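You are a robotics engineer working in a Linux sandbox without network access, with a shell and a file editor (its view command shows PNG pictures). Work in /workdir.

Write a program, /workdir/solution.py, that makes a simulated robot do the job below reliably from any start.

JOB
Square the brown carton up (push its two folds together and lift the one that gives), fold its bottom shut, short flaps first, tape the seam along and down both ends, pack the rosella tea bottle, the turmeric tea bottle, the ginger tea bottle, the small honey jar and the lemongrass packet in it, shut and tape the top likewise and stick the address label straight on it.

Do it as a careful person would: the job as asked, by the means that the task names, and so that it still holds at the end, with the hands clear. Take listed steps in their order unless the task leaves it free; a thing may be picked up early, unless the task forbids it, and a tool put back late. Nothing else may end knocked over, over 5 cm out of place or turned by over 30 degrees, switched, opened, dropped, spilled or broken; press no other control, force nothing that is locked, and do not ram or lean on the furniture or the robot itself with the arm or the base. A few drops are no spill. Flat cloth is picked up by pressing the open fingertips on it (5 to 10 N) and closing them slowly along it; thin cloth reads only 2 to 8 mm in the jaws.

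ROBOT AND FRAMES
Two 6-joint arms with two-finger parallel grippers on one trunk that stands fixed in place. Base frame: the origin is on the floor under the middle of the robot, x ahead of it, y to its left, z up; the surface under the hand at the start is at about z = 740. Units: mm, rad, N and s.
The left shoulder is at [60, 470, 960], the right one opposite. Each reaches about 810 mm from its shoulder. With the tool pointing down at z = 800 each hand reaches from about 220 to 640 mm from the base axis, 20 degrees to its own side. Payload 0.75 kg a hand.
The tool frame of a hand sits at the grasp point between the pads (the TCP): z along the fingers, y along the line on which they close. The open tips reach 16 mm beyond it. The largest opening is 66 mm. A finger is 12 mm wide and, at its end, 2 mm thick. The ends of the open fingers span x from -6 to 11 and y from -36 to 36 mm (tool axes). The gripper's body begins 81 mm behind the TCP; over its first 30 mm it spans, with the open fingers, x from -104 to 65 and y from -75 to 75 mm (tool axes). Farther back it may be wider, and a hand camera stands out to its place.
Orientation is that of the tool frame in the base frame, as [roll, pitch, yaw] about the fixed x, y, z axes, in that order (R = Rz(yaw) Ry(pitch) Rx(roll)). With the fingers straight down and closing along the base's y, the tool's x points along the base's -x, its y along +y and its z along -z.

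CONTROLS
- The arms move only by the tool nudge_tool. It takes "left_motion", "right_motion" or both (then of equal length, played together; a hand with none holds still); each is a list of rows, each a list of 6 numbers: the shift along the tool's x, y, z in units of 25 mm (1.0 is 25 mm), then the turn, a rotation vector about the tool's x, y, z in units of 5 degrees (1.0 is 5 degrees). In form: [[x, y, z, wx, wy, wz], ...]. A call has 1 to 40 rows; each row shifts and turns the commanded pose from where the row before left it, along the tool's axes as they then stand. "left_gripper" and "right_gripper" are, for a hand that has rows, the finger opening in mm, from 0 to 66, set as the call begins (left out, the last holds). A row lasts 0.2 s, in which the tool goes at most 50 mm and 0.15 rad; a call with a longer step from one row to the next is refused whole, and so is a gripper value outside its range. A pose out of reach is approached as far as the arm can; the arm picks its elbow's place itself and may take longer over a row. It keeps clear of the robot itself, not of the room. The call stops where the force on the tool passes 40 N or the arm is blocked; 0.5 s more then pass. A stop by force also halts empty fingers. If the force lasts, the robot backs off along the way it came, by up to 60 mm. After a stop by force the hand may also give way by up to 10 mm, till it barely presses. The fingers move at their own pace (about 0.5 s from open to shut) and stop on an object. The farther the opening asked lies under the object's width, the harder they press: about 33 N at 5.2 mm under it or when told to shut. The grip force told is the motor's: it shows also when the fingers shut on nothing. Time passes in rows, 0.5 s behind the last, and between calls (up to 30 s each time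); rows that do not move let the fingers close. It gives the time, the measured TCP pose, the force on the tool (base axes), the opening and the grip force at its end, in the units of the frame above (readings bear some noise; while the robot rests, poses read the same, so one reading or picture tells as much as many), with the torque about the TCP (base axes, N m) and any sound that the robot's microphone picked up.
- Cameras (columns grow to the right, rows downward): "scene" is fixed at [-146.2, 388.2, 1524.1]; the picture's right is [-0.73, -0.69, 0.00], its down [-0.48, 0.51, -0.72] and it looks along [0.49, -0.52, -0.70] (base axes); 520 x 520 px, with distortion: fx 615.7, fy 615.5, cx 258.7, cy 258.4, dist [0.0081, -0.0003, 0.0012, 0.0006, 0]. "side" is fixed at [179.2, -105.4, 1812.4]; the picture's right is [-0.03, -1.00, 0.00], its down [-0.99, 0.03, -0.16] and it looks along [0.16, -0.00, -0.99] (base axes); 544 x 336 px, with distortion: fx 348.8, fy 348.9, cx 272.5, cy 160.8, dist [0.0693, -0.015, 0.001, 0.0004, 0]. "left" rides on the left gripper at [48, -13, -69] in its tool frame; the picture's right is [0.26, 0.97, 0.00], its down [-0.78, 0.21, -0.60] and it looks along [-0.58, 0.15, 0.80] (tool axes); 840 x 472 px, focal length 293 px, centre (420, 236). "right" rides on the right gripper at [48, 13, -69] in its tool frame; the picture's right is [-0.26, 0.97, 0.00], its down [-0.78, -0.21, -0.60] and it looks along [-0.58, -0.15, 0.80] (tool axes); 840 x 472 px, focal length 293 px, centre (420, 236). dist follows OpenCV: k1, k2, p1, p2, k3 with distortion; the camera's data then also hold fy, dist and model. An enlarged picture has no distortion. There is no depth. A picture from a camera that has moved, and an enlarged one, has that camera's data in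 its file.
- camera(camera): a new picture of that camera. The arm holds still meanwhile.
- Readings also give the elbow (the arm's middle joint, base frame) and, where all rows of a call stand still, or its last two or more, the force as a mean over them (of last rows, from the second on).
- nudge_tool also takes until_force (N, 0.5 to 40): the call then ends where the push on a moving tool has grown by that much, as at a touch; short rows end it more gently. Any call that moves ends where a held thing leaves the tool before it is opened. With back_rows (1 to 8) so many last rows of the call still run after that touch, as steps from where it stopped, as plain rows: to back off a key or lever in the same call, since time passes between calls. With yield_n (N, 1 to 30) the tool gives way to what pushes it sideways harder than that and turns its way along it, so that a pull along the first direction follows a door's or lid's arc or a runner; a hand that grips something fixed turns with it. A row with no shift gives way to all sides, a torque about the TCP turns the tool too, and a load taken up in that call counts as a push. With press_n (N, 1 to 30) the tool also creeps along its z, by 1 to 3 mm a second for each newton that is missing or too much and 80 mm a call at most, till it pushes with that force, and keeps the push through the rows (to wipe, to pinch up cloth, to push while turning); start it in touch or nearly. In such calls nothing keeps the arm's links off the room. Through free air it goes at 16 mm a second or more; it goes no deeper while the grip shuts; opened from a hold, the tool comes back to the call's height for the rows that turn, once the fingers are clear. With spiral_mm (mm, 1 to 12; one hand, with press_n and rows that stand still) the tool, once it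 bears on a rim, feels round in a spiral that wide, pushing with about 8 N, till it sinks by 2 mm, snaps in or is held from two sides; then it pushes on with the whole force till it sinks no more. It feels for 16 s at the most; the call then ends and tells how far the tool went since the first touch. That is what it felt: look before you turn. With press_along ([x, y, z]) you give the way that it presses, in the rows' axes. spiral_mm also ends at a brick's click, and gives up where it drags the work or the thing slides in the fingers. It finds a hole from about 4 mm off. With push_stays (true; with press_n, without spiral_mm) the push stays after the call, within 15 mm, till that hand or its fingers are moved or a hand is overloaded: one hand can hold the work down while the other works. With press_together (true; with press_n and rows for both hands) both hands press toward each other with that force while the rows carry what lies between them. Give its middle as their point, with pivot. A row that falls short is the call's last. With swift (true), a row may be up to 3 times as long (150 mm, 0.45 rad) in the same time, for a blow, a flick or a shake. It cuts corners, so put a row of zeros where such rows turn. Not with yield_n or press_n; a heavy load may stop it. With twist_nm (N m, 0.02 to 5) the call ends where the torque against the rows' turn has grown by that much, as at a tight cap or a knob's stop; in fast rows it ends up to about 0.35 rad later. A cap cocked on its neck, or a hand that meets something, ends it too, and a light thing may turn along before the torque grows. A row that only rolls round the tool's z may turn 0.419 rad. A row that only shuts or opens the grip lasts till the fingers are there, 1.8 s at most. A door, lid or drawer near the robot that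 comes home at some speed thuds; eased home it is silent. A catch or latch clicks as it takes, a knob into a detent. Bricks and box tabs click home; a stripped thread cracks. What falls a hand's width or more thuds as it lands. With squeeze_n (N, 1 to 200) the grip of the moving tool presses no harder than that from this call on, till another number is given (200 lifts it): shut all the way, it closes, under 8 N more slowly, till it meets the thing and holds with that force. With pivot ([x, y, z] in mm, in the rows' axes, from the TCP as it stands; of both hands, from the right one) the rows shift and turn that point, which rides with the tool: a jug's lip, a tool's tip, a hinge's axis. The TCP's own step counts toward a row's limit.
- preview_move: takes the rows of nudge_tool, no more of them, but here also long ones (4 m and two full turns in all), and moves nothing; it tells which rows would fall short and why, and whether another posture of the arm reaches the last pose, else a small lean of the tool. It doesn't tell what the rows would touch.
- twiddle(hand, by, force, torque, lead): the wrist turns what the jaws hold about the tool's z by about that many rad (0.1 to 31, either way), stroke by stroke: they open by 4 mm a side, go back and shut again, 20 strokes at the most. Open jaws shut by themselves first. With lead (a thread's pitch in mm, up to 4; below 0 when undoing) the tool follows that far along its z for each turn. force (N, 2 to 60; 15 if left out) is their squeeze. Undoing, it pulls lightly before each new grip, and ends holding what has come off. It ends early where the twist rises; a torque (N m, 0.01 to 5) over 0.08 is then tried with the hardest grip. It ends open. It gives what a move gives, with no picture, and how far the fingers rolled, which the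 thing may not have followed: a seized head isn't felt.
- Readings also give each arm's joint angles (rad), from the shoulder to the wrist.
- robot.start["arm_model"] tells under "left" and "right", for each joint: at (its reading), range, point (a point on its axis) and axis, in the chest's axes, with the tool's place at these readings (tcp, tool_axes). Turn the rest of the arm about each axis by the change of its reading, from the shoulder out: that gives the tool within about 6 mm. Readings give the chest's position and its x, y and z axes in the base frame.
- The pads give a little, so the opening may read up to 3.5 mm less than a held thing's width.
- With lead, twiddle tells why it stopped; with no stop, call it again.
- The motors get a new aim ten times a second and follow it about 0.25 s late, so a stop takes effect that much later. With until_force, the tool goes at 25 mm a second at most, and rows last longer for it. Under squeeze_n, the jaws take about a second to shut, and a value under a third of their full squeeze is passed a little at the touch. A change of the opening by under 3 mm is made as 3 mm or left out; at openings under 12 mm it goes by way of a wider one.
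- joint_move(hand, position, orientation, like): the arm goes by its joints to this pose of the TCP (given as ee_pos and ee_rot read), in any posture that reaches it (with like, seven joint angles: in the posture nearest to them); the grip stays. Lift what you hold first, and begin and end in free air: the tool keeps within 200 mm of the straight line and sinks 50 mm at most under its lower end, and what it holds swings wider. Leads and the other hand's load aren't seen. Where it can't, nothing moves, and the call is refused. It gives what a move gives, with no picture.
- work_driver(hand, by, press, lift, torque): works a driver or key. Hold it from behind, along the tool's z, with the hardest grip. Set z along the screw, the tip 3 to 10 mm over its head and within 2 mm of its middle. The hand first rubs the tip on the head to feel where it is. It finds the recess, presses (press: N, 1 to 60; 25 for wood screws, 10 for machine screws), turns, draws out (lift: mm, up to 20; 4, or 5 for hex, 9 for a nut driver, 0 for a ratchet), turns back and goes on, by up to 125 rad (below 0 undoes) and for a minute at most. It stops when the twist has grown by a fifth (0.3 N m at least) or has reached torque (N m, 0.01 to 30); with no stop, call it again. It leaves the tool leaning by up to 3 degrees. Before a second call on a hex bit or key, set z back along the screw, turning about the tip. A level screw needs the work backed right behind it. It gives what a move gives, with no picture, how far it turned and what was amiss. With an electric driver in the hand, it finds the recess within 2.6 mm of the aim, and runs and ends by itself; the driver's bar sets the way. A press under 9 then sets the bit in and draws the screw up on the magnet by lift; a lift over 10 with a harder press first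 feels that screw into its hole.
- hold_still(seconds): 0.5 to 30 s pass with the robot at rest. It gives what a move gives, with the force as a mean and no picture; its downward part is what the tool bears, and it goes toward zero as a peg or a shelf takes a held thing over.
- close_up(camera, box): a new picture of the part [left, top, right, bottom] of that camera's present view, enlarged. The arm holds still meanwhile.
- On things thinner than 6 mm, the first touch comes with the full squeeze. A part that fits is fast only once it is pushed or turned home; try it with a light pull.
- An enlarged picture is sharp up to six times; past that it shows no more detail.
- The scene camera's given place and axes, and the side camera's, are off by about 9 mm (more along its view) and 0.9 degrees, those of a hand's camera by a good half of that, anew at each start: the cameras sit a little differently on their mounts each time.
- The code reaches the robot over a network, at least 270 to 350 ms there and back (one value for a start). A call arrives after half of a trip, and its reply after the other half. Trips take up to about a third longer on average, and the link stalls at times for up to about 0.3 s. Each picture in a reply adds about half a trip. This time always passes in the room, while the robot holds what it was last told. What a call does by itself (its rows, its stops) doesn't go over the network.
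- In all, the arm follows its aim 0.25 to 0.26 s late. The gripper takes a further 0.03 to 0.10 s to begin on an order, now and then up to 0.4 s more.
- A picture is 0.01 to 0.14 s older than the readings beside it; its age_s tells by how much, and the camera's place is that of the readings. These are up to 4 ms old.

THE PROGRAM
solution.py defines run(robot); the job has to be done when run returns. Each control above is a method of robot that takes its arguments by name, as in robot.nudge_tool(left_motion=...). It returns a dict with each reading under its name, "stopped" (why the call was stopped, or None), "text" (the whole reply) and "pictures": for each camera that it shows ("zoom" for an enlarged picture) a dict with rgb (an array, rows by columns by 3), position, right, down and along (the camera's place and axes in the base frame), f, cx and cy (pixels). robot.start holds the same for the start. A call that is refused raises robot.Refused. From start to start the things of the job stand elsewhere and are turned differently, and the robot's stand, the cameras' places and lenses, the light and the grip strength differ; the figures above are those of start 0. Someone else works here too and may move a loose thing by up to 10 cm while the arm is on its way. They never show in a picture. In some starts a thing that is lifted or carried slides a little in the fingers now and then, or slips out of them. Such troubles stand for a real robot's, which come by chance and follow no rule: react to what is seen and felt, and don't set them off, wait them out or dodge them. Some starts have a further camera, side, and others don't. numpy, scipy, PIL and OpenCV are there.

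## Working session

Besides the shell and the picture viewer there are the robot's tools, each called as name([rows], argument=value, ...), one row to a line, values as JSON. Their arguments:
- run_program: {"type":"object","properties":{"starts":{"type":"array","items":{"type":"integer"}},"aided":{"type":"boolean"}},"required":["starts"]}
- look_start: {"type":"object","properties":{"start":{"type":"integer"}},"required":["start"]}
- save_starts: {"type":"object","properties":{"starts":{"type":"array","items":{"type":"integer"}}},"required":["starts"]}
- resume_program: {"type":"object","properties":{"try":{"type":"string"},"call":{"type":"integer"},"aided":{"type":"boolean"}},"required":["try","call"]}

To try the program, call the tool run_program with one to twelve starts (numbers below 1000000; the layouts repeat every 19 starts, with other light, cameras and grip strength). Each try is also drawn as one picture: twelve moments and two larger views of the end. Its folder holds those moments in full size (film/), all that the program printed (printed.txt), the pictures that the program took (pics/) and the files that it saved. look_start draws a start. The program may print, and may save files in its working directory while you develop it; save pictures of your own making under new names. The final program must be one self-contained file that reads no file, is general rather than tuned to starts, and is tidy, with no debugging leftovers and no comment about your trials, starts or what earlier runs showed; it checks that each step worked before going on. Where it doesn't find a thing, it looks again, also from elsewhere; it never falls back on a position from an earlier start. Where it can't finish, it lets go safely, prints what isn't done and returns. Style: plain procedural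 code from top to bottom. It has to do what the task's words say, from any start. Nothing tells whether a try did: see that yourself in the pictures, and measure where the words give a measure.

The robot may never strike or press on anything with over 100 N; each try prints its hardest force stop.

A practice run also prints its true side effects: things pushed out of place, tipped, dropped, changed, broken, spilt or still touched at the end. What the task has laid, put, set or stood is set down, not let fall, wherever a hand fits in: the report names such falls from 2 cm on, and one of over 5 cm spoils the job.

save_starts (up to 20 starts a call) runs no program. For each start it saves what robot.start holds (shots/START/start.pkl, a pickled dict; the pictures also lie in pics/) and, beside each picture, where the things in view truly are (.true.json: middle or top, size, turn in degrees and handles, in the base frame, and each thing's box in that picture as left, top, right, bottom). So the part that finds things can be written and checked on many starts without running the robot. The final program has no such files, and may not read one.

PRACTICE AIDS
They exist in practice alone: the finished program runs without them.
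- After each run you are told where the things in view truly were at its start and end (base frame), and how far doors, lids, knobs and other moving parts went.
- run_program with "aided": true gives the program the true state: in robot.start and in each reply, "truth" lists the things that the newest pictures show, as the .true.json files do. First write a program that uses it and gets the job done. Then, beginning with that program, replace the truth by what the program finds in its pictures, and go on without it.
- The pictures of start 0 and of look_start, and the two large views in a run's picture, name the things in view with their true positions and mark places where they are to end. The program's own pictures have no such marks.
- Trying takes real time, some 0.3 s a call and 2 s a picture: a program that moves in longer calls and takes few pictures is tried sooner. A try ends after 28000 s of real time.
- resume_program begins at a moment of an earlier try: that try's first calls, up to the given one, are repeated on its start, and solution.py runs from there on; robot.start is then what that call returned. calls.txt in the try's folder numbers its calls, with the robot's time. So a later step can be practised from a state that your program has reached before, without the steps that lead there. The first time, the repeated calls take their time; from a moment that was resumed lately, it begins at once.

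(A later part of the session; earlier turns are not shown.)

View /tmp/a.png

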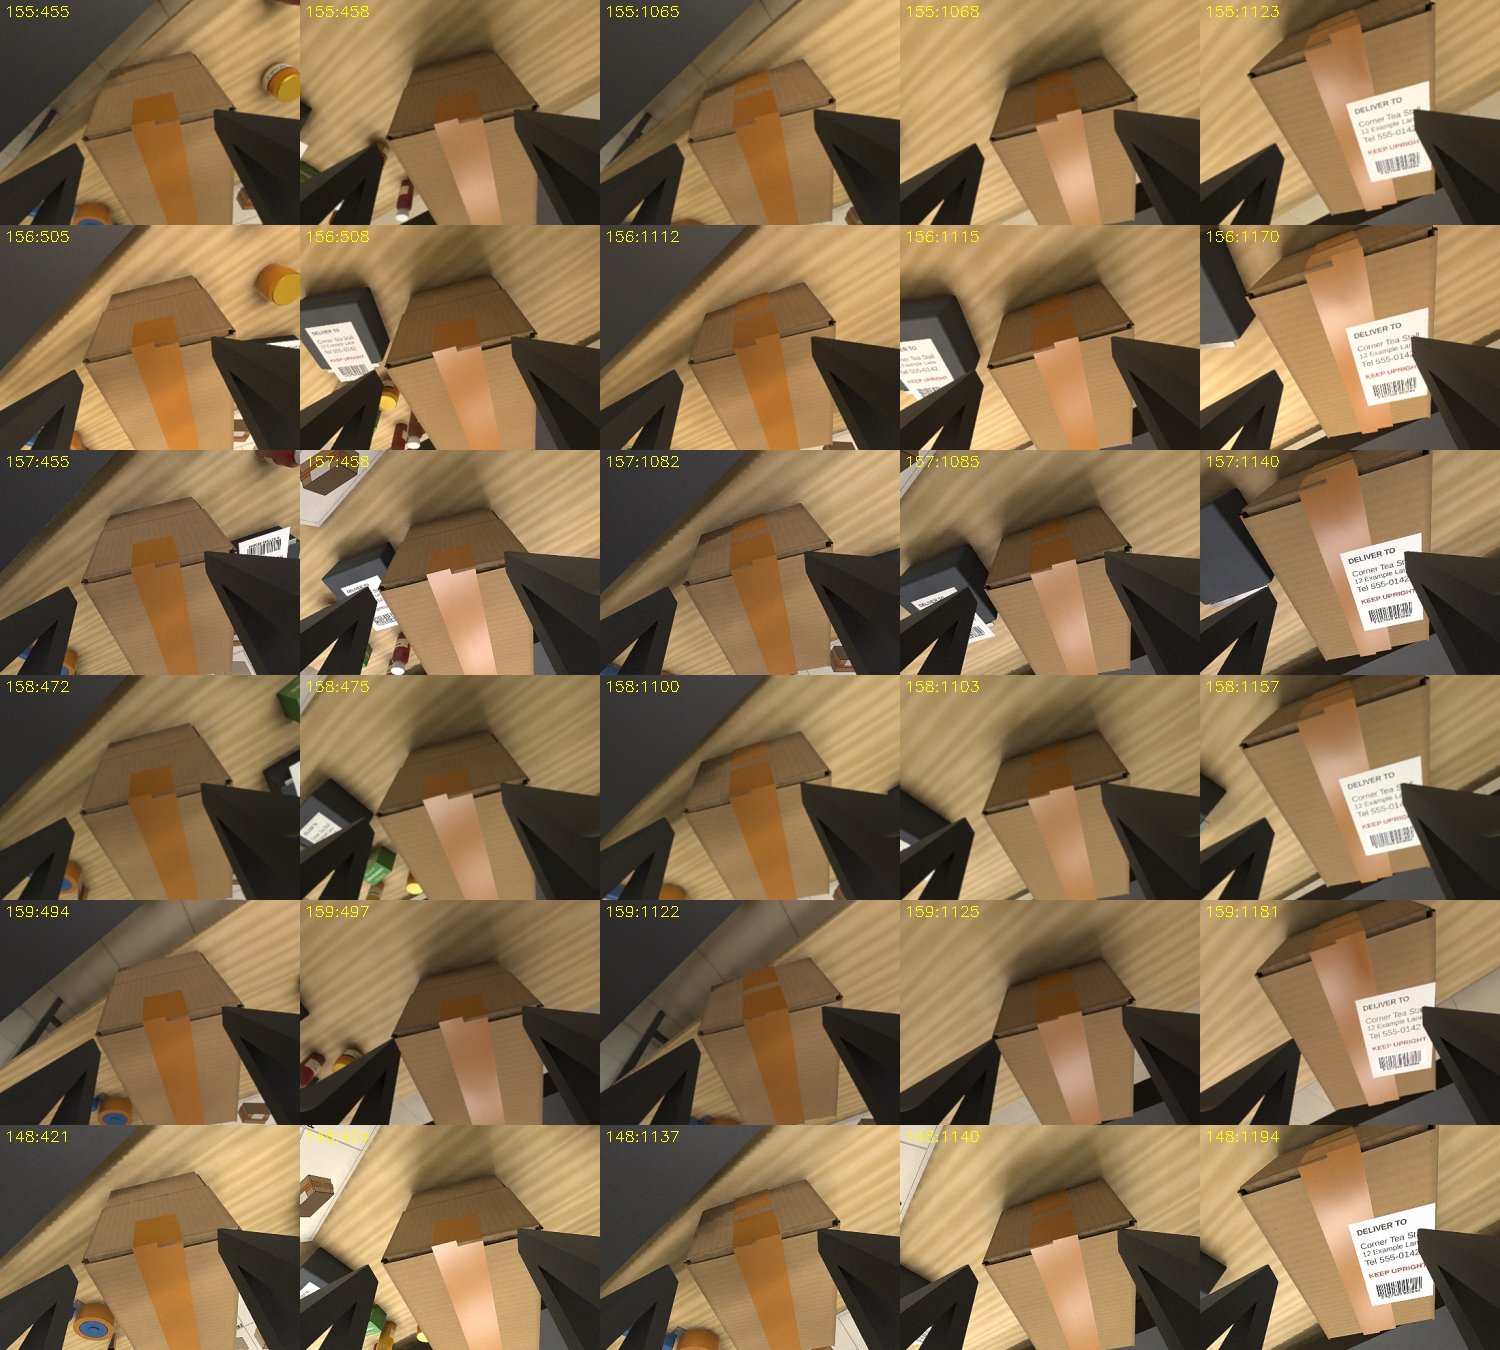

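```bash
cd /workdir/dev; cat s1.py
```

```text
TOUR = {
    "left": [
        (0.68, -0.02, 1.79, 0, 1.37, 0.16), (1.12, 0.3, 0.87, 0.07, 2.04, 0.69), (-0.26, 0.4, 1.69, 0.63, 1.96, -0.51),
        (1.22, 0.1, 0.98, -0.69, 1.53, -2.04), (1.07, 0.07, 2.42, -1.96, 0.99, 0.02), (0.84, 0.75, 0.78, -0.29, 1.87, -1.54),
        (0.96, 0.26, 1.87, -0.58, 0.39, -1.32), (0.68, -0.45, 2.53, 0.41, 0.43, -1.86), (-0.51, -0.35, 2.54, 1.03, 0.96, -2.21),
        (-0.51, 0.25, 2.14, 0.76, 1.8, -2.19), (-0.28, 0.46, 1.74, 1.08, 1.59, -1.65), (0.39, -0.24, 2.44, 1.7, 1.16, -0.75),
        (0.98, 0.13, 2.01, 0.9, 0.49, 0.06), (0.55, -0.77, 2.46, 1.4, 0.55, 0.25), (0.8, 0.26, 2.02, 1.68, 0.51, -0.47),
        (-0.59, -0.4, 2.54, 1.09, 1.65, 0.91), (-0.28, -0.21, 2.68, 1.83, 0.6, 1.63), (1.17, -0.15, 1.43, -0.42, 1.12, 2.44),
        (0.42, 0.66, 0.68, 1.16, 1.83, 1.59)],
    "right": [
        (0.68, -0.02, 1.79, 0, 1.37, 0.16), (1.2, 0.17, 1, -0.45, 1.93, 0.12), (1.07, 0.03, 2.05, -1.82, 0.54, -1.25),
        (1.22, 0.36, 1.58, -0.69, 1.35, -0.95), (-0.3, 0.47, 1.44, 0.62, 1.98, -1.09), (-0.54, -0.68, 2.5, 0.55, 0.89, -1.82),
        (-0.34, -0.64, 1.97, 0.75, 1.42, -2.53), (1.16, 0.24, 0.83, -0.76, 1.53, -1.84), (1.16, 0.46, 0.74, -1.01, 1.97, -1.91),
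        (-0.8, -0.09, 2.57, 1, 1.52, -0.68), (-0.7, -0.08, 2.64, 1.38, 1.49, -0.31), (-0.7, -0.48, 2.26, 1.06, 1.76, 0.57),
        (0.61, 0.37, 1.85, 1.62, 0.62, 0.03), (0.68, -0.51, 2.28, 1.46, 0.35, 0.96), (-0.7, -0.2, 2.5, 0.9, 1.15, 2.37),
        (0.83, -0.58, 2.36, 0.04, 0.78, 1.68), (0.85, 0.11, 2.09, -0.89, 0.34, 2.59), (0.51, -0.62, 2.02, 0.69, 0.76, 1.08),
        (0.09, 0.36, 0.77, 1.4, 1.92, 1.84)],
}
LOOKOUTS = [("left", pose([330, 130, 1080], down(rad(-50), rad(-10)))), ("right", pose([330, -170, 1130], down(rad(50), rad(10)))),
            ("left", pose([400, 300, 1040], down(rad(-20), rad(-15)))), ("right", pose([400, -600, 1020], down(rad(80), rad(-10))))]
LEANS = (0, 20, -20, 40, -40, 55, -55, 70)


def views_of(point, radius, hands=SHOULDER):
    return [close_view(camera, point, radius) for camera in G["fixed"]] + [picture(hand) for hand in hands]


def calibrate():
    """Show the hands' cameras the table from many postures and correct the arms' readings by them."""
    furnish(175, 560, -480)
    G["room"]["unknown"] = [solid(np.eye(4), (0, 900), (-900, 600), (TABLE, 870))]
    for hand in SHOULDER if tool("left")[1, 3] < -tool("right")[1, 3] else ("right", "left"):
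        go(hand, fk(hand, TOUR[hand][0])[0], 66)
    views = []
    for stop in zip(*TOUR.values()):
        move(*[between(hand, G["aim"][hand], fk(hand, q)[0], 30)[1:] for hand, q in zip(TOUR, stop)], step=36, turn=0.12)
        views += [picture(hand) for hand in SHOULDER]
    go(*LOOKOUTS[-1])
    views.append(picture("right"))
    rest()
    for camera in ("scene", "side"):
        try:
            views.append(picture(camera))
            G["fixed"][camera] = views[-1]
        except Trouble:
            pass
    views += views_of([650, -200, 850], 300) + views_of([400, 50, 770], 300, ()) + views_of([380, -400, 750], 300, ())
    agreeing = adjust(views)
    note("calibrated", agreeing, G["base"][2], {h: np.degrees(z).round(1) for h, z in G["zero"].items()})  #D
    if agreeing < 300:
        raise Trouble("the cameras' pictures do not agree")
    for hand in SHOULDER:
        G["aim"][hand], G["cmd"][hand] = tool(hand), shifted(G["cmd"][hand], G["base"])
    learn_wood(views)
    find_table(views)
    return views


def sought(finder, what, views):
    """What a finder makes of the views; where it finds nothing, the hands look from elsewhere too."""
    for hand, lookout in LOOKOUTS + [(None, None)]:
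        found = finder(views)
        keep(what, views)  #D
        if found is not None:
            rest()
            return found
        if hand:
            rest(*[h for h in SHOULDER if h != hand])
            go(hand, lookout, 66)
            views = views + [picture(hand)]
    raise Trouble(f"the {what} cannot be seen")


def survey():
    views = calibrate()
    G["goods"] = dict.fromkeys(["jar", "packet", "bottle 1", "bottle 2", "bottle 3"])
    G["gun"], G["label"] = sought(find_gun, "tape gun", views), sought(find_label, "label", views)
    sought(find_flat, "flat carton", views)
    look_for_goods()
    del G["room"]["unknown"]
    G["work"] = pose([max(355, G["table"]["near"] + 105), -160, TABLE], Rz(rad(68)))
    fit_frame()  #D


def look_for_goods():
    rest()
    sought(find_goods, "goods", views_of([400, 80, 790], 330))
    audit_goods()  #D


def good_balls(name):
    """Balls that cover a good, in its own frame."""
    good = kind_of(name)
    r = good["radius"] or 27
    return np.array([(x, 0, z, r) for x in (-good["half"][0] / 2, good["half"][0] / 2) for z in np.linspace(r - 4, good["height"] - r, 4)])


def width_of(name):
    return kind_of(name)["widths"][attitude_of(G["goods"][name])]


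def opening_for(name):
    return min(66, width_of(name) + 18)


def grip_options(hand, name, T, leans):
    """Headings, leans and the point for a grip on a standing good's top, or on a fallen one's middle from the end that is to rise."""
    good, k = kind_of(name), attitude_of(T)
    if k == 0:
        headings = heading_of(T) + np.array([0, math.pi]) if name == "packet" else bearing(hand, T[:3, 3]) + np.radians(np.arange(-120, 121, 15))
        return [(heading, lean) for heading in headings for lean in leans or (0, 12, 24, 36, 48)], at(T, [0, 0, good["height"] - good["depth"]])
    x, y, _ = T[:3, :3] @ attitudes(name)[k - 1][2, :3]
    options = [(math.atan2(-side * y, -side * x), side * lean) for side in (1, -1) for lean in leans or (45, 55, 35)]
    return options, np.maximum(middle_of(name, T) + 2 * Z, [-math.inf, -math.inf, TABLE + 27])


def approach(hand, name, P, solids, askew):
    """The room that the open hand has on its way into pose P, and whence it comes: from above, or else along its fingers."""
    for way in (Z, -P[:3, 2])[:1 + askew]:
        room = room_for(hand, [shifted(P, way * d) for d in (0, 20, 45, 80)], opening_for(name), solids)
        if room > 4:
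            break
    return room, way


def grips(hand, name, leans=None, T=None, without=(), askew=False):
    """Poses in which the hand can take a good, the best first; askew ones are turned, rolled or set off its middle."""
    T, solids, found = G["goods"][name] if T is None else T, obstacles(name, *without), []
    options, point = grip_options(hand, name, T, leans)
    skews = [(0, 0, 0), (180, 0, 0)] if is_column(name, T) else list(itertools.product((0, 20, -20), (0, 12, -12), (0, 18, -18)))
    for (heading, lean), (turn, roll, off) in itertools.product(options, skews if askew else skews[:1]):
        height = min(0, 40 - abs(lean)) / 5 if is_column(name, T) else abs(roll) / 5
        P = pose(point, Rz(heading)) @ pose([off, 0, height], Rz(rad(turn)) @ Rx(rad(roll)) @ down(0, rad(lean)))
        room, _ = approach(hand, name, P, solids, askew)
        if room > 4:
            twist, skew = abs(wrapped(heading + rad(turn) - bearing(hand, point))), np.abs([wrapped(turn, 180), roll, off]).sum()
            found.append((2 * twist + abs(lean) / 8 + skew / 4 - min(room, 18), P))
    return [P for _, P in sorted(found, key=lambda f: f[0])]


def is_column(name, T):
    return kind_of(name)["radius"] > 0 and attitude_of(T) == 0


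def seated(name, T, P):
    """The frame into which a good turns from frame T as the jaws shut on it in pose P."""
    face = max(np.vstack([T[:3, :3].T, -T[:3, :3].T]), key=lambda axis: axis @ P[:3, 1])
    turn = Rot.from_quat([*np.cross(face, P[:3, 1]), 1 + face @ P[:3, 1]]).as_matrix()
    return T if is_column(name, T) else pose(P[:3, 3], turn) @ pose(-P[:3, 3]) @ T


def last_look(hand, kind, T):
    """The frame of the good that is believed to be in frame T under the hand, by its outline and by its colour."""
    views = views_of(middle_of(kind, T), 110, [hand]) if attitude_of(T) else [picture(hand)]
    best, edges = pinned(views, kind, T, 7)
    sure = edges > (0.4 if attitude_of(T) else 0.62)
    if edges < 0.74 and not attitude_of(T):
        colour, S = spots_of(views, kind, *(T[:2, 3:] + [-64, 64]), 1)[0]
        turn = deg(wrapped(heading_of(S) - heading_of(T), math.pi)) * (kind == "packet")
        other, better = pinned(views, kind, nudged(T, [*(S - T)[:2, 3], turn]))
        best = other if better > edges else best
        sure = sure or (colour > 0.3 and np.linalg.norm((best - S)[:2, 3]) < 15)
        note("   looks", round(colour, 2), round(better, 2))  #D
    note("last look", kind, round(edges, 2), (best - T)[:2, 3], round(deg(turn_between(best, T)), 1)); keep("last " + kind, views)  #D
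    if not sure:
        raise Trouble(f"the {kind} is not where it was")
    return best


def take(hand, name, P):
    """Close on a good after a last look at it; returns the hand's pose in the good's frame.

    Where that look has missed it and the search after it has found it at the same place, the search is believed."""
    T, kind = G["goods"][name], name.split()[0]
    believed = math.dist(G["missed"], middle_of(name, T)) < 5
    G["missed"] = middle_of(name, T) * (not believed)
    above, (_, way) = 2 * middle_of(name, T)[2] - TABLE + 26 - P[2, 3], approach(hand, name, P, obstacles(name), True)
    go(hand, shifted(P, 80 * way), opening_for(name))
    for limit in (18, 7):
        offset, seen = settle(hand, shifted(P, above * way), (1, 1, 0), 1.5), T if believed else last_look(hand, kind, T)
        change = max(np.linalg.norm(middle_of(name, seen) - middle_of(name, T)), deg(turn_between(seen, T)))
        T, P = seen, seen @ inv(T) @ P
        if change > limit or room_for(hand, [P], opening_for(name), obstacles(name)) < -3:
            raise Trouble(f"the {kind} is not where it was")
        if change < 7:
            break
    G["missed"] = np.zeros(3)
    mv(hand, shifted(P, offset + (above - 6) * way), step=6)
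    for height in (0, 5):
        mv(hand, raised(shifted(P, offset), height), step=6)
        rel(hand, [0, 0, 0], grip=0, rest=9, squeeze_n=kind_of(name)["squeeze"])
        st("took " + name, [hand])  #D
        if holds(hand, name):
            return inv(seated(name, T, P)) @ tool(hand)
        set_grip(hand, opening_for(name))
    raise Trouble(f"the {kind} is not in the jaws")


def holds(hand, name):
    return -6 < gap(hand) - width_of(name) < (5 if attitude_of(G["goods"][name]) else 3)


def gauge_good(hand, name, D):
    """The hand's pose in the frame of the good that it carries: D, unless the good is clearly seen to have slid."""
    if not holds(hand, name):
        raise Trouble(f"the {name.split()[0]} slipped from the jaws")
    if attitude_of(G["goods"][name]):
        return D
    T, good = tool(hand) @ inv(D), kind_of(name)
    views = views_of(middle_of(name, T), 110, [hand])
    keep("held " + name, views); KEPT[-1]["T"] = T  #D

    def hanging(x):
        return T @ pose(D[:3, 3] + unit(np.cross(D[:3, 1], Z)) * x[1] + Z * x[2], rotv(D[:3, 1], rad(x[0]))) @ pose(-D[:3, 3])

    def outline(x):
        return [at(hanging(x), part) for part in [good["top"], *good["body"]]]

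    x, score = fit(views, outline, (9, 8, 9))
    slid = score > fit(views, outline, (1, 1.5, 1.5))[1] + 0.115
    note("held", name, x, round(score, 2), "SLID" * int(slid)); audit_held(name, T, hanging(x * slid))  #D
    return inv(hanging(x)) @ tool(hand) if slid else D


def set_down(hand, Q, opening, aside=(0, 0, 0), highest=26):
    """Lower what the hand holds till it stands, open gently and rise off it; above a rim's height it keeps aside."""
    Q = shifted(Q, settle(hand, pose([*(Q[:3, 3] + aside)[:2], G["aim"][hand][2, 3] - 6], Q[:3, :3]), (1, 1, 0), 1.5))
    for height, step in ((122, 12), (116, 4), (55, 12), (38, 8), (24, 8), (16, 4), (8, 4), (-1.5, 3)):
        if G["aim"][hand][2, 3] > Q[2, 3] + height:
            mv(hand, shifted(raised(Q, height), np.multiply(aside, height > 120)), step=step)
            if (tool(hand) - Q)[2, 3] > height + (4.5 if height < 24 else 11):
                break
    height, width = (tool(hand) - Q)[2, 3], gap(hand)
    st(f"set {height:.0f}", [hand])  #D
    if height > highest:
        raise Trouble("something is in the way of setting down")
    mv(hand, raised(Q, height - 2), grip=0, rest=4, squeeze_n=3)
    set_grip(hand, min(66, width + 5))
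    set_grip(hand, opening)
    mv(hand, raised(Q, height + 40), step=8)


def carry(hand, name, P, path, spot, opening, aside=(0, 0, 0)):
    """Take a good in pose P, carry it along a path and stand it on a spot; if that fails, it is put back."""
    T, D = seated(name, G["goods"][name], P), take(hand, name, P)
    try:
        mv(hand, path[0], step=10)
        mv(hand, path[1:], step=15)
        set_down(hand, spot @ gauge_good(hand, name, D), opening, aside)
    except Trouble:
        st("trouble", [hand]); audit_goods(True)  #D
        nearest = int(np.argmin([np.linalg.norm((C - tool(hand))[:3, 3] * [1, 1, 0.3]) for C in path]))
        mv(hand, path[nearest::-1], step=12)
        if gap(hand) > 15:
            set_down(hand, T @ gauge_good(hand, name, D), opening_for(name), highest=math.inf)
        raise
    rel(hand, [0, 0, max(80, (path[-1] - spot @ D)[2, 3] - kind_of(name)["height"]) - 40], step=12)


def carry_path(hand, name, P, spot, out):
    """The lowest free way on which a good, held in pose P and first drawn that far out sideways, gets over a spot; or None."""
    T, solids, width = seated(name, G["goods"][name], P), obstacles(name, "table"), width_of(name)
    Q, load = spot @ inv(T) @ P, carried(inv(P) @ T, good_balls(name))
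    if approach(hand, name, Q, obstacles(name), False)[0] < 6:
        return None
    need = min(15, room_for(hand, [P], width, solids, load) - 2, room_for(hand, [Q], width, solids, load) - 2)
    A = shifted(P, out * unit((Q - P)[:3, 3] * [1, 1, 0] + 1e-6))
    first = [raised(P, 9), raised(A, 9)] if out else []
    for lift in (30, 90, 135):
        path = between(hand, raised(A, lift), raised(Q, lift), 12)
        if (room_for(hand, first + [raised(A, lift / 2)] + path + [raised(Q, lift / 2)], width, solids, load) > need
                and room_for(hand, path, width, G["room"]["table"], load) > 10):
            return first + path
    return None


def transfer_plan(name, spots, hands=("left",), leans=None, askew=False):
    """A hand, its grip, its way and the first of the spots that it can take a good to; None if there is none."""
    for hand in hands:
        for P, spot in itertools.product(grips(hand, name, leans, askew=askew)[:12], spots):
            path = carry_path(hand, name, P, spot, 0) or askew and carry_path(hand, name, P, spot, 45)
            if path:
                return hand, P, path, spot
    return None


def transfer(name, plan):
    hand, P, path, spot = plan
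    note("transfer", hand, name, attitude_of(G["goods"][name]), show_frame(G["goods"][name]), "->", attitude_of(spot), show_frame(spot), "lift", round(path[0][2, 3] - P[2, 3]), "lean", round(deg(math.acos(-P[2, 2]))))  #D
    rest(*[other for other in SHOULDER if other != hand])
    carry(hand, name, P, path, spot, opening_for(name))
    stand_good(name, spot)
    audit_goods(True)  #D


def free_places(name, xs, ys, cost, busy, radius):
    """Places on the table, the cheapest first, that are that far from the other things and from the busy balls."""
    solids, found = obstacles(name, "table"), []
    points = grid(xs, ys, TABLE, 15).reshape(-1, 3)
    for p in points[on_table(points, max(45, radius))]:
        room = distance(np.array([(*p[:2], TABLE + z, radius) for z in (25, 55, 85)]), solids)
        column = solid(pose(p), (0, 0), (0, 0), (0, kind_of(name)["height"] - 0.65 * radius), radius)
        if room > 15 and (len(busy) == 0 or distance(busy, [column]) > 22):
            found.append((cost(p) - min(room, 50), p))
    return [p for _, p in sorted(found, key=lambda f: f[0])]


def free_spots(name, xs, ys, cost, busy=()):
    """Frames in which a standing good can be stood at the best free places."""
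    places_ = free_places(name, xs, ys, cost, busy, 44 if name == "packet" else 25)[:40]
    return [pose(p, Rz(rad(turn)) @ G["goods"][name][:3, :3]) for p in places_ for turn in (0, 45, -45, 90, -90)]


def righting_plan(name, busy, askew):
    """A transfer that tips a fallen good back up, or else one that lays it where a hand gets at it for that."""
    T, k = G["goods"][name], attitude_of(G["goods"][name])
    for A, leans, radius in ((attitudes(name)[k - 1], None, 46), (attitudes(name)[k], LEANS, 60))[askew:]:
        places_ = free_places(name, (200, 600), (0, 390), lambda p: 0.08 * np.linalg.norm(p - T[:3, 3]), busy, radius)
        spots = [pose(p, Rz(rad(yaw))) @ A for p in places_[::1 + len(places_) // 16] for yaw in range(0, 360, 30)]
        plan = transfer_plan(name, [S for S in spots if not attitude_of(S) or len(grips("left", name, T=S)) > 1], SHOULDER, leans, askew)
        if plan:
            return plan
    return None


def aside_plan(name, ys, cost, busy, askew):
    if attitude_of(G["goods"][name]):
        return righting_plan(name, busy, askew)
    spots = free_spots(name, (200, 600), ys, cost, busy)
    return transfer_plan(name, spots, SHOULDER, LEANS, True) if askew else transfer_plan(name, spots)


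def stand_aside(wanted, ys, cost, busy=()):
    """Stand a good up or aside; where no hand gets at it, one that hinders this is taken away from it first."""
    start, chances = G["goods"][wanted][:3, 3], len(grips("left", wanted))
    others = sorted(G["goods"], key=lambda n: np.linalg.norm(G["goods"][n][:3, 3] - start))[1:]
    hindering = [n for n in others if len(grips("left", wanted, without=[n])) > chances]
    for names, askew in (([wanted] + hindering, False), ([wanted], True), (others, False), (others, True)):
        for name in names:
            plan = aside_plan(name, ys, cost if name == wanted else lambda p: -0.08 * np.linalg.norm(p - start), busy, askew)
            if plan and np.abs(plan[3] - G["goods"][name]).max() > 0.3:
                note("ASKEW") if askew else 0  #D
                return transfer(name, plan)
    raise Trouble(f"no way is free for the {wanted.split()[0]}")


def make_room(busy=(), margin=14):
    """Stand fallen goods up, and those that are in the way of the coming moves aside."""
    for _ in range(16):
        names = [n for n, T in G["goods"].items() if attitude_of(T) or (len(busy) and distance(busy, G["room"][n]) < margin)]
        if not names:
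            return
        name = max(names, key=lambda n: G["goods"][n][1, 3] + 1000 * bool(grips("left", n)))
        try:
            stand_aside(name, (60, 390), lambda p: 0.08 * np.linalg.norm(p - G["goods"][name][:3, 3]), busy)
            if len(names) > 1:
                continue
        except Trouble as why:
            report(why)
            withdraw(*[hand for hand in SHOULDER if tool(hand)[2, 3] < 960])
        look_for_goods()
    raise Trouble("the goods cannot be stood aside")
```

```bash
cd /workdir/dev; cat lib.py; cat room.py
```

```text
import contextlib
import itertools
import math
import numpy as np
import cv2
from scipy.spatial.transform import Rotation as Rot

TABLE = 740.0
X, Y, Z = np.eye(3)
rad = math.radians
deg = math.degrees
G = {"cmd": {}, "aim": {}, "way": {}, "push": {}, "load": {"left": None, "right": None}, "now": None, "robot": None,
     "point": {"left": np.zeros(3), "right": np.zeros(3)},
     "wood": {}, "room": {}, "fixed": {}, "goods": {}, "packed": {}, "missed": np.zeros(3),
     "base": np.zeros(3), "zero": {"left": np.zeros(6), "right": np.zeros(6)},
     "mount": {camera: np.zeros(6) for camera in ("left", "right", "scene", "side")}}
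SHOULDER = {"left": np.array([60.0, 470.0, 960.0]), "right": np.array([60.0, -470.0, 960.0])}


class Trouble(Exception):
    """Something did not go as it should."""


def report(why):
    print(f"Looking again, because {why}.")


def unit(v):
    v = np.asarray(v, float)
    return v / np.linalg.norm(v)


def rotv(axis, angle):
    return Rot.from_rotvec(unit(axis) * angle).as_matrix()


def pose(p, R=None):
    T = np.eye(4)
    T[:3, 3] = p
    if R is not None:
        T[:3, :3] = R
    return T


def at(T, p):
    return np.asarray(p, float) @ T[:3, :3].T + T[:3, 3]


def raised(T, height):
    return shifted(T, Z * height)


def inv(T):
    return pose(-T[:3, :3].T @ T[:3, 3], T[:3, :3].T)


def shifted(T, d):
    return pose(T[:3, 3] + np.asarray(d, float), T[:3, :3])


def axes(z, x):
    """Tool axes with the fingers along z and the camera's side toward x."""
    z = unit(z)
    x = unit(np.asarray(x, float) - np.dot(x, z) * z)
    return np.column_stack([x, np.cross(z, x), z])


def down(heading, lean=0.0):
    """Fingers down, the back of the hand toward heading, the tips leaning that way."""
    h = np.array([math.cos(heading), math.sin(heading), 0.0])
    return axes(-Z * math.cos(lean) + h * math.sin(lean), -h * math.cos(lean) - Z * math.sin(lean))


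def blend(A, B, t):
    w = Rot.from_matrix(A[:3, :3].T @ B[:3, :3]).as_rotvec()
    return pose(A[:3, 3] + t * (B[:3, 3] - A[:3, 3]), A[:3, :3] @ Rot.from_rotvec(w * t).as_matrix())


def turn_between(A, B):
    return Rot.from_matrix(A[:3, :3].T @ B[:3, :3]).magnitude()


def Rx(a):
    c, s = math.cos(a), math.sin(a)
    return np.array([[1, 0, 0], [0, c, -s], [0, s, c]])


def Ry(a):
    c, s = math.cos(a), math.sin(a)
    return np.array([[c, 0, s], [0, 1, 0], [-s, 0, c]])


def Rz(a):
    c, s = math.cos(a), math.sin(a)
    return np.array([[c, -s, 0], [s, c, 0], [0, 0, 1]])


UPPER, FORE, HAND, BEND = 305.9, 300.0, 199.7, 0.1974
LIMITS = np.array([[-3.054, 3.054], [-1.815, 1.221], [0.2, 3.106], [-3.054, 3.054], [-1.832, 2.199], [-3.054, 3.054]])
STIFFNESS = np.array([67.0, 200.0, 240.0, 80.0, 140.0, 10.0])
TOOL = np.array([[0, 0, 1], [0, 1, 0], [-1, 0, 0]], float)


def fk(hand, q):
    """Tool pose, elbow and wrist for the six joint angles."""
    s = -1 if hand == "left" else 1
    R = Rz(s * q[0])
    elbow = SHOULDER[hand] + G["base"] + R @ Ry(q[1] + BEND) @ Z * UPPER
    R = R @ Ry(q[1] + q[2] - math.pi / 2)
    wrist = elbow + R @ X * FORE
    R = R @ Rx(s * q[3]) @ Ry(q[4]) @ Rx(s * q[5])
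    return pose(wrist + R @ X * HAND, R @ TOOL), elbow, wrist


def ik(hand, T, flip=False):
    """Joint angles (elbow up) for a tool pose, or None where the wrist cannot get there."""
    s = -1 if hand == "left" else 1
    w = T[:3, 3] - T[:3, 2] * HAND - SHOULDER[hand] - G["base"]
    d = np.linalg.norm(w)
    if not 60 < d < UPPER + FORE:
        return None
    heading = math.atan2(w[1], w[0])
    up = math.atan2(math.hypot(w[0], w[1]), w[2]) - math.acos((UPPER ** 2 + d * d - FORE ** 2) / (2 * UPPER * d))
    q1 = up - BEND
    q2 = math.pi - math.acos((UPPER ** 2 + FORE ** 2 - d * d) / (2 * UPPER * FORE)) + BEND
    M = (Rz(heading) @ Ry(q1 + q2 - math.pi / 2)).T @ T[:3, :3] @ TOOL.T
    k = -1 if flip else 1
    q4 = k * math.acos(np.clip(M[0, 0], -1, 1))
    q3 = math.atan2(k * M[1, 0], -k * M[2, 0])
    q5 = math.atan2(k * M[0, 1], k * M[0, 2])
    return np.array([s * heading, q1, q2, s * q3, q4, s * q5])


def within(q, margin):
    return (q > LIMITS[:, 0] + margin).all() and (q < LIMITS[:, 1] - margin).all()


def follow(hand, poses, q, margin=0.02):
    """The joints along a path from q on, or None if it leaves their range or makes the wrist jump."""
    out = []
    for T in poses:
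        options = [a for a in (ik(hand, T), ik(hand, T, True)) if a is not None]
        if not options:
            return None
        new = min(options, key=lambda a: np.abs(a - q).sum())
        if np.abs(new - q).max() > 1.2 or not within(new - G["zero"][hand], margin):
            G["why"] = (len(out), q.round(2).tolist(), new.round(2).tolist())  #D
            return None
        q = new
        out.append(q)
    return np.array(out)


def read_joints(hand):
    return np.delete(np.array(G["now"][hand + "_joint angles"]), 2)


def read_tool(hand):
    now = G["now"]
    return pose(now[hand + "_ee_pos"] + G["base"], Rot.from_euler("xyz", now[hand + "_ee_rot"]).as_matrix())


def joints(hand):
    return read_joints(hand) + G["zero"][hand]


def tool(hand):
    """Where the tool truly is: its reading, corrected by the joints' zeros."""
    return fk(hand, joints(hand))[0] @ inv(fk(hand, read_joints(hand))[0]) @ read_tool(hand)


def gap(hand):
    return G["now"][hand + "_finger_gap"]


def call(name, **args):
    try:
        reply = getattr(G["robot"], name)(**args)
    except G["robot"].Refused as why:
        raise Trouble(f"a call was refused ({why})")
    if "left_ee_pos" in reply:
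        G["now"] = reply
    G["last"] = reply
    return reply


def jacobian(hand, q, point=(0, 0, 0)):
    """How a point that rides with the tool shifts (mm) and turns for each joint's turn."""
    T = fk(hand, q)[0]
    moved = [fk(hand, q + 1e-5 * e)[0] for e in np.eye(6)]
    return np.array([np.r_[at(M, point) - at(T, point), Rot.from_matrix(M[:3, :3] @ T[:3, :3].T).as_rotvec()] for M in moved]).T / 1e-5


def lag(hand, q, way):
    """How far the joints rest off their command, by sag and friction, after turning that way (-1 to 1)."""
    T, elbow, wrist = fk(hand, q)
    turn = q[0] * (-1 if hand == "left" else 1)
    e, w, t = ((p - SHOULDER[hand]) @ [math.cos(turn), math.sin(turn), 0] for p in (elbow, wrist, T[:3, 3]))
    upper, fore = (0.5 * e + w + 0.3 * t) / 1.8, (w + 0.4 * t) / 1.4 - e
    sag = np.array([0, 52e-6 * upper, 24e-6 * fore, 0, 0, 0])
    friction = np.array([0.0025, 38e-6 * abs(upper), 24e-6 * abs(fore), 0.002, 0.0035, 0.001])
    return sag - friction * way


def give(hand, q, push):
    """The joints' lead that makes the tool push with that force (N), its load's weight borne."""
    torque = jacobian(hand, q, G["point"][hand])[:3].T @ push if np.any(push) else np.zeros(6)
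    if G["load"][hand]:
        weight, point = G["load"][hand]
        torque += jacobian(hand, q, point)[2] * weight
    return torque / 1000 / STIFFNESS


def count(a, b, step, turn):
    return max(1, math.ceil(np.linalg.norm(b[:3, 3] - a[:3, 3]) / step), math.ceil(turn_between(a, b) / turn))


def rows(start, poses):
    out = []
    for T in poses:
        D = inv(start) @ T
        out.append([float(v) for v in np.r_[D[:3, 3] / 25, Rot.from_matrix(D[:3, :3]).as_rotvec() / rad(5)]])
        start = T
    return out


def per_hand(value, hand, default=None):
    return value.get(hand, default) if isinstance(value, dict) else default if value is None else value


def move(left=None, right=None, step=25.0, turn=0.11, grip=None, push=None, rest=0, **options):
    """Straight moves through the given poses; two hands' lists are played side by side.

    The commands lead the poses by the joints' sag and friction and by what the push at the end takes."""
    goals = {h: g if isinstance(g, list) else [g] for h, g in (("left", left), ("right", right)) if g is not None}
    poses = {h: [G["aim"][h]] for h in goals}
    for i in range(max(len(g) for g in goals.values())):
        ends = {h: (poses[h][-1], g[min(i, len(g) - 1)]) for h, g in goals.items()}
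        n = max(count(a, b, step, turn) for a, b in ends.values())
        for h, (a, b) in ends.items():
            poses[h] += [blend(a, b, (k + 1) / n) for k in range(n)]
    plan = {}
    for h in goals:
        qs = follow(h, poses[h] + [poses[h][-1]] * rest, joints(h))
        if qs is None:
            raise Trouble(f"the {h} hand cannot reach {np.round(poses[h][-1][:3, 3])}")
        way, before, after = G["way"][h], G["push"][h], np.array(per_hand(push, h, np.zeros(3)), float)
        plan[h] = []
        for k in range(1, len(qs)):
            way = np.clip(way + (qs[k] - qs[k - 1]) / 0.001, -1, 1)
            now = before + (after - before) * min(1, k / min(3, len(qs) - 1))
            q = qs[k] - lag(h, qs[k], way) + give(h, qs[k], now) - G["zero"][h]
            plan[h].append((fk(h, q)[0], fk(h, qs[k])[0], way, now))
    for k in reversed(range(len(plan[h]))):
        ends = {h: (plan[h][k - 1][0] if k else G["cmd"][h], plan[h][k][0]) for h in plan}
        if max(count(a, b, 48, 0.145) for a, b in ends.values()) > 1:
            for h, (a, b) in ends.items():
                plan[h].insert(k, (blend(a, b, 0.5), *plan[h][k][1:]))
    for i in range(0, len(plan[h]), 40):
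        args = dict(options)
        for h in plan:
            args[h + "_motion"] = rows(G["cmd"][h], [p[0] for p in plan[h][i:i + 40]])
            if per_hand(grip, h) is not None:
                args[h + "_gripper"] = float(per_hand(grip, h))
        reply = call("nudge_tool", **args)
        stopped = reply["stopped"] or next((k for k in reply if "out of reach" in k), None)
        if stopped:
            forget()
            raise Trouble(f"a move was stopped ({stopped})")
        for h in plan:
            G["cmd"][h], G["aim"][h], G["way"][h], G["push"][h] = plan[h][i:i + 40][-1]


def forget():
    """After a stop the commands are those under which the hands rest where they are."""
    for h in SHOULDER:
        q, still = joints(h), np.zeros(6)
        G["cmd"][h] = fk(h, q - lag(h, q, still) + give(h, q, np.zeros(3)) - G["zero"][h])[0]
        G["aim"][h], G["way"][h], G["push"][h] = tool(h), still, np.zeros(3)


def mv(hand, goal, **options):
    move(**{hand: goal}, **options)


def rel(hand, shift, **options):
    mv(hand, shifted(G["aim"][hand], shift), **options)


def between(hand, A, B, n=10):
    """Poses from A to B with the joints turning evenly."""
    a, b = ik(hand, A), ik(hand, B)
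    return [A, B] if a is None or b is None else [fk(hand, q)[0] for q in np.linspace(a, b, n + 1)]


def settle(hand, T, mask=(1, 1, 1), tolerance=1.0):
    """Go to a pose and correct the aim by the readings; returns the aim's offset."""
    offset = np.zeros(3)
    for _ in range(3):
        mv(hand, shifted(T, offset), step=6)
        miss = (T[:3, 3] - tool(hand)[:3, 3]) * mask
        if np.abs(miss).max() < tolerance:
            break
        offset += miss
    return offset


def swing(hand, goal):
    """Turn the joints to these angles; this also ties the arm's command to a known pose."""
    way = np.clip((goal - joints(hand)) / 0.005, -1, 1)
    q = goal - lag(hand, goal, way) + give(hand, goal, np.zeros(3)) - G["zero"][hand]
    T, C = fk(hand, goal)[0], fk(hand, q)[0]
    reply = call("joint_move", hand=hand, position=[float(v) for v in C[:3, 3] - G["base"]],
                 orientation=[float(v) for v in Rot.from_matrix(C[:3, :3]).as_euler("xyz")],
                 like=[float(v) for v in np.insert(q, 2, 0)])
    if reply["stopped"]:
        forget()
        raise Trouble(f"a move was stopped ({reply['stopped']})")
    G["cmd"][hand], G["aim"][hand], G["way"][hand], G["push"][hand] = C, T, way, np.zeros(3)


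def begin(robot):
    G["robot"] = robot
    G["now"] = G["last"] = robot.start
    if "left_ee_pos" not in robot.start:
        call("hold_still", seconds=0.5)
    forget()


REST = {"left": pose([360, 430, 1000], down(rad(-80), rad(20))), "right": pose([360, -440, 1080], down(rad(80), rad(20)))}


def solid(T, xs, ys, zs, radius=0):
    """A box in a frame, grown by a radius."""
    low, high = np.array([xs, ys, zs], float).T
    return inv(T @ pose((low + high) / 2)), (high - low) / 2, radius


def furnish(near, far, right):
    """The table, the board behind it and the robot's own stand as obstacles."""
    world, wide = np.eye(4), (-2000, 2000)
    G["room"]["table"] = [solid(world, (near, 2000), wide, (0, TABLE))]
    G["room"]["board"] = [solid(pose([far, 0, TABLE], Ry(rad(12))), (0, 300), (right, 120), (0, 420))]
    G["room"]["stand"] = [solid(world, (-500, 172), wide, (0, 834))] + [solid(pose(p), (0, 0), (0, 0), (-130, -20), 88) for p in SHOULDER.values()]


def hand_balls(hand, opening):
    """Balls (x, y, z, radius) in the tool's axes that cover a hand and its wrist."""
    balls = [(51, -13 if hand == "left" else 13, -82, 18), (30, 0, -98, 14), (-58, 0, -118, 29), (-88, 0, -118, 29),
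             (0, 0, -130, 42), (0, 0, -165, 42), (0, 0, -200, 47)]
    balls += [(x, y, -88, 15) for x in (-12, 12) for y in np.linspace(-62, 62, 7)]
    for z in (13, 5, -6, -20, -38, -60):
        r = 0.2 * (16 - z) + 1.5
        wide = 6 + 0.34 * (16 - z) - r
        balls += [(x, side * (opening / 2 + r - 1), z, r) for side in (-1, 1) for x in (-wide, wide)]
    return np.array(balls, float)


def carried(T, balls):
    return np.c_[at(T, balls[:, :3]), balls[:, 3]]


def arm_balls(hand, q, opening):
    T, elbow, wrist = fk(hand, q)
    forearm = np.c_[np.linspace(wrist, elbow, 7)[1:], np.full(6, 42)]
    return np.vstack([carried(T, hand_balls(hand, opening)), forearm])


def distance(balls, solids):
    """The least gap between balls and solids."""
    if not solids:
        return 1000.0
    frames, halves, radii = (np.array(column) for column in zip(*solids))
    d = np.abs(balls[:, :3] @ frames[:, :3, :3].transpose(0, 2, 1) + frames[:, None, :3, 3]) - halves[:, None]
    return float((np.linalg.norm(np.maximum(d, 0), axis=2) + np.minimum(d.max(2), 0) - radii[:, None] - balls[:, 3]).min())


def obstacles(*without):
    return [s for name, solids in G["room"].items() if not name.startswith(without) for s in solids]


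def posture(hand, T, flip=False):
    """Joint angles for a pose that lies well within the arm's reach, else None."""
    q = ik(hand, T, flip)
    if q is None or np.linalg.norm(at(T, [0, 0, -HAND]) - SHOULDER[hand]) > 599 or abs(q[4]) < 0.15:
        return None
    return q if within(q - G["zero"][hand], 0.06) else None


def room_for(hand, poses, opening, solids, load=None):
    """The least gap that the arm and its load keep at these poses; -1000 if one is out of reach."""
    postures = [posture(hand, T) for T in poses]
    if any(q is None for q in postures) or (len(poses) > 1 and np.abs(np.diff(postures, axis=0)).max() > 2.5):
        return -1000.0
    balls = [arm_balls(hand, q, opening) for q in postures] + ([] if load is None else [carried(T, load) for T in poses])
    return distance(np.vstack(balls), solids)


def route(hand, start, goal):
    """Joint angles at which to stop on a free way to the goal."""
    other = "left" if hand == "right" else "right"
    solids, others = obstacles(), arm_balls(other, joints(other), gap(other))

    def room(q):
        balls = arm_balls(hand, q, gap(hand))
        apart = np.linalg.norm(balls[:, None, :3] - others[:, :3], axis=2) - balls[:, 3:] - others[:, 3]
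        return min(distance(balls, solids), apart.min() - 25)

    ends = [(fk(hand, q)[0][:3, 3], room(q)) for q in (start, goal)]

    def free(q):
        need = min(25, *(gap_ + 0.15 * np.linalg.norm(fk(hand, q)[0][:3, 3] - p) for p, gap_ in ends)) - 4
        return within(q - G["zero"][hand], 0.01) and room(q) > need

    chance = np.random.default_rng(0)
    for spread in np.linspace(0, 0.7, 1500):
        vias = [start + (goal - start) * t + chance.normal(0, spread, 6) for t in (0.25, 0.75)] if spread else []
        legs = list(zip([start] + vias, vias + [goal]))
        if all(free(q) and q[2] > 0.45 for q in vias) and all(
                free(q) for a, b in legs for q in np.linspace(a, b, 3 + int(np.abs(b - a).max() / 0.05))[1:-1]):
            return [q for a, b in legs for q in np.linspace(a, b, 2 + int((np.abs(b - a) * [1, 1, 1, 0.8, 1, 0.3]).max() / 0.9))[1:]]
    raise Trouble(f"the {hand} hand finds no free way")


def set_grip(hand, opening, **options):
    return rel(hand, [0, 0, 0], grip=opening, rest=3, **options)


def go(hand, T, opening=None, flip=False):
    """Take an empty hand to a pose by a free way, its fingers set first."""
    if opening is not None and abs(gap(hand) - opening) > 2:
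        set_grip(hand, opening, squeeze_n=200)
    goal = ik(hand, T, flip)
    if goal is None:
        raise Trouble(f"the {hand} hand cannot reach {np.round(T[:3, 3])}")
    for q in route(hand, joints(hand), goal):
        swing(hand, q)


def rest(*hands):
    for hand in hands or SHOULDER:
        if np.abs(G["aim"][hand] - REST[hand]).max() > 0.01:
            go(hand, REST[hand], 66)


def withdraw(*hands):
    """Back the hands out along their fingers and upward, as far as they can."""
    for hand in hands:
        back = -G["aim"][hand][:3, 2]
        for shift in (40 * back + 30 * Z, 40 * back, 20 * back):
            if follow(hand, [shifted(G["aim"][hand], shift * t) for t in np.linspace(0, 1, 8)], joints(hand)) is not None:
                rel(hand, shift, step=10)
                break


def tip_at(point, R, end=(4, 0, 16)):
    """The pose with the fingers' ends at a point."""
    return pose(np.asarray(point, float) - R @ end, R)


def leant(T, axis=None):
    """A pose of the left hand, leant about its fingertips toward the shoulder as far as the arm needs to reach it."""
    tip = at(T, (2, 0, 15))
    toward = np.cross(SHOULDER["left"] - tip, T[:3, 2])
    for angle in range(20):
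        P = tip_at(tip, rotv(toward if axis is None else axis * (axis @ toward), rad(angle)) @ T[:3, :3], (2, 0, 15))
        if np.linalg.norm(at(P, [0, 0, -HAND]) - SHOULDER["left"]) < 600:
            break
    return P


def bearing(hand, point):
    return math.atan2(point[1] - SHOULDER[hand][1], point[0] - SHOULDER[hand][0])
```

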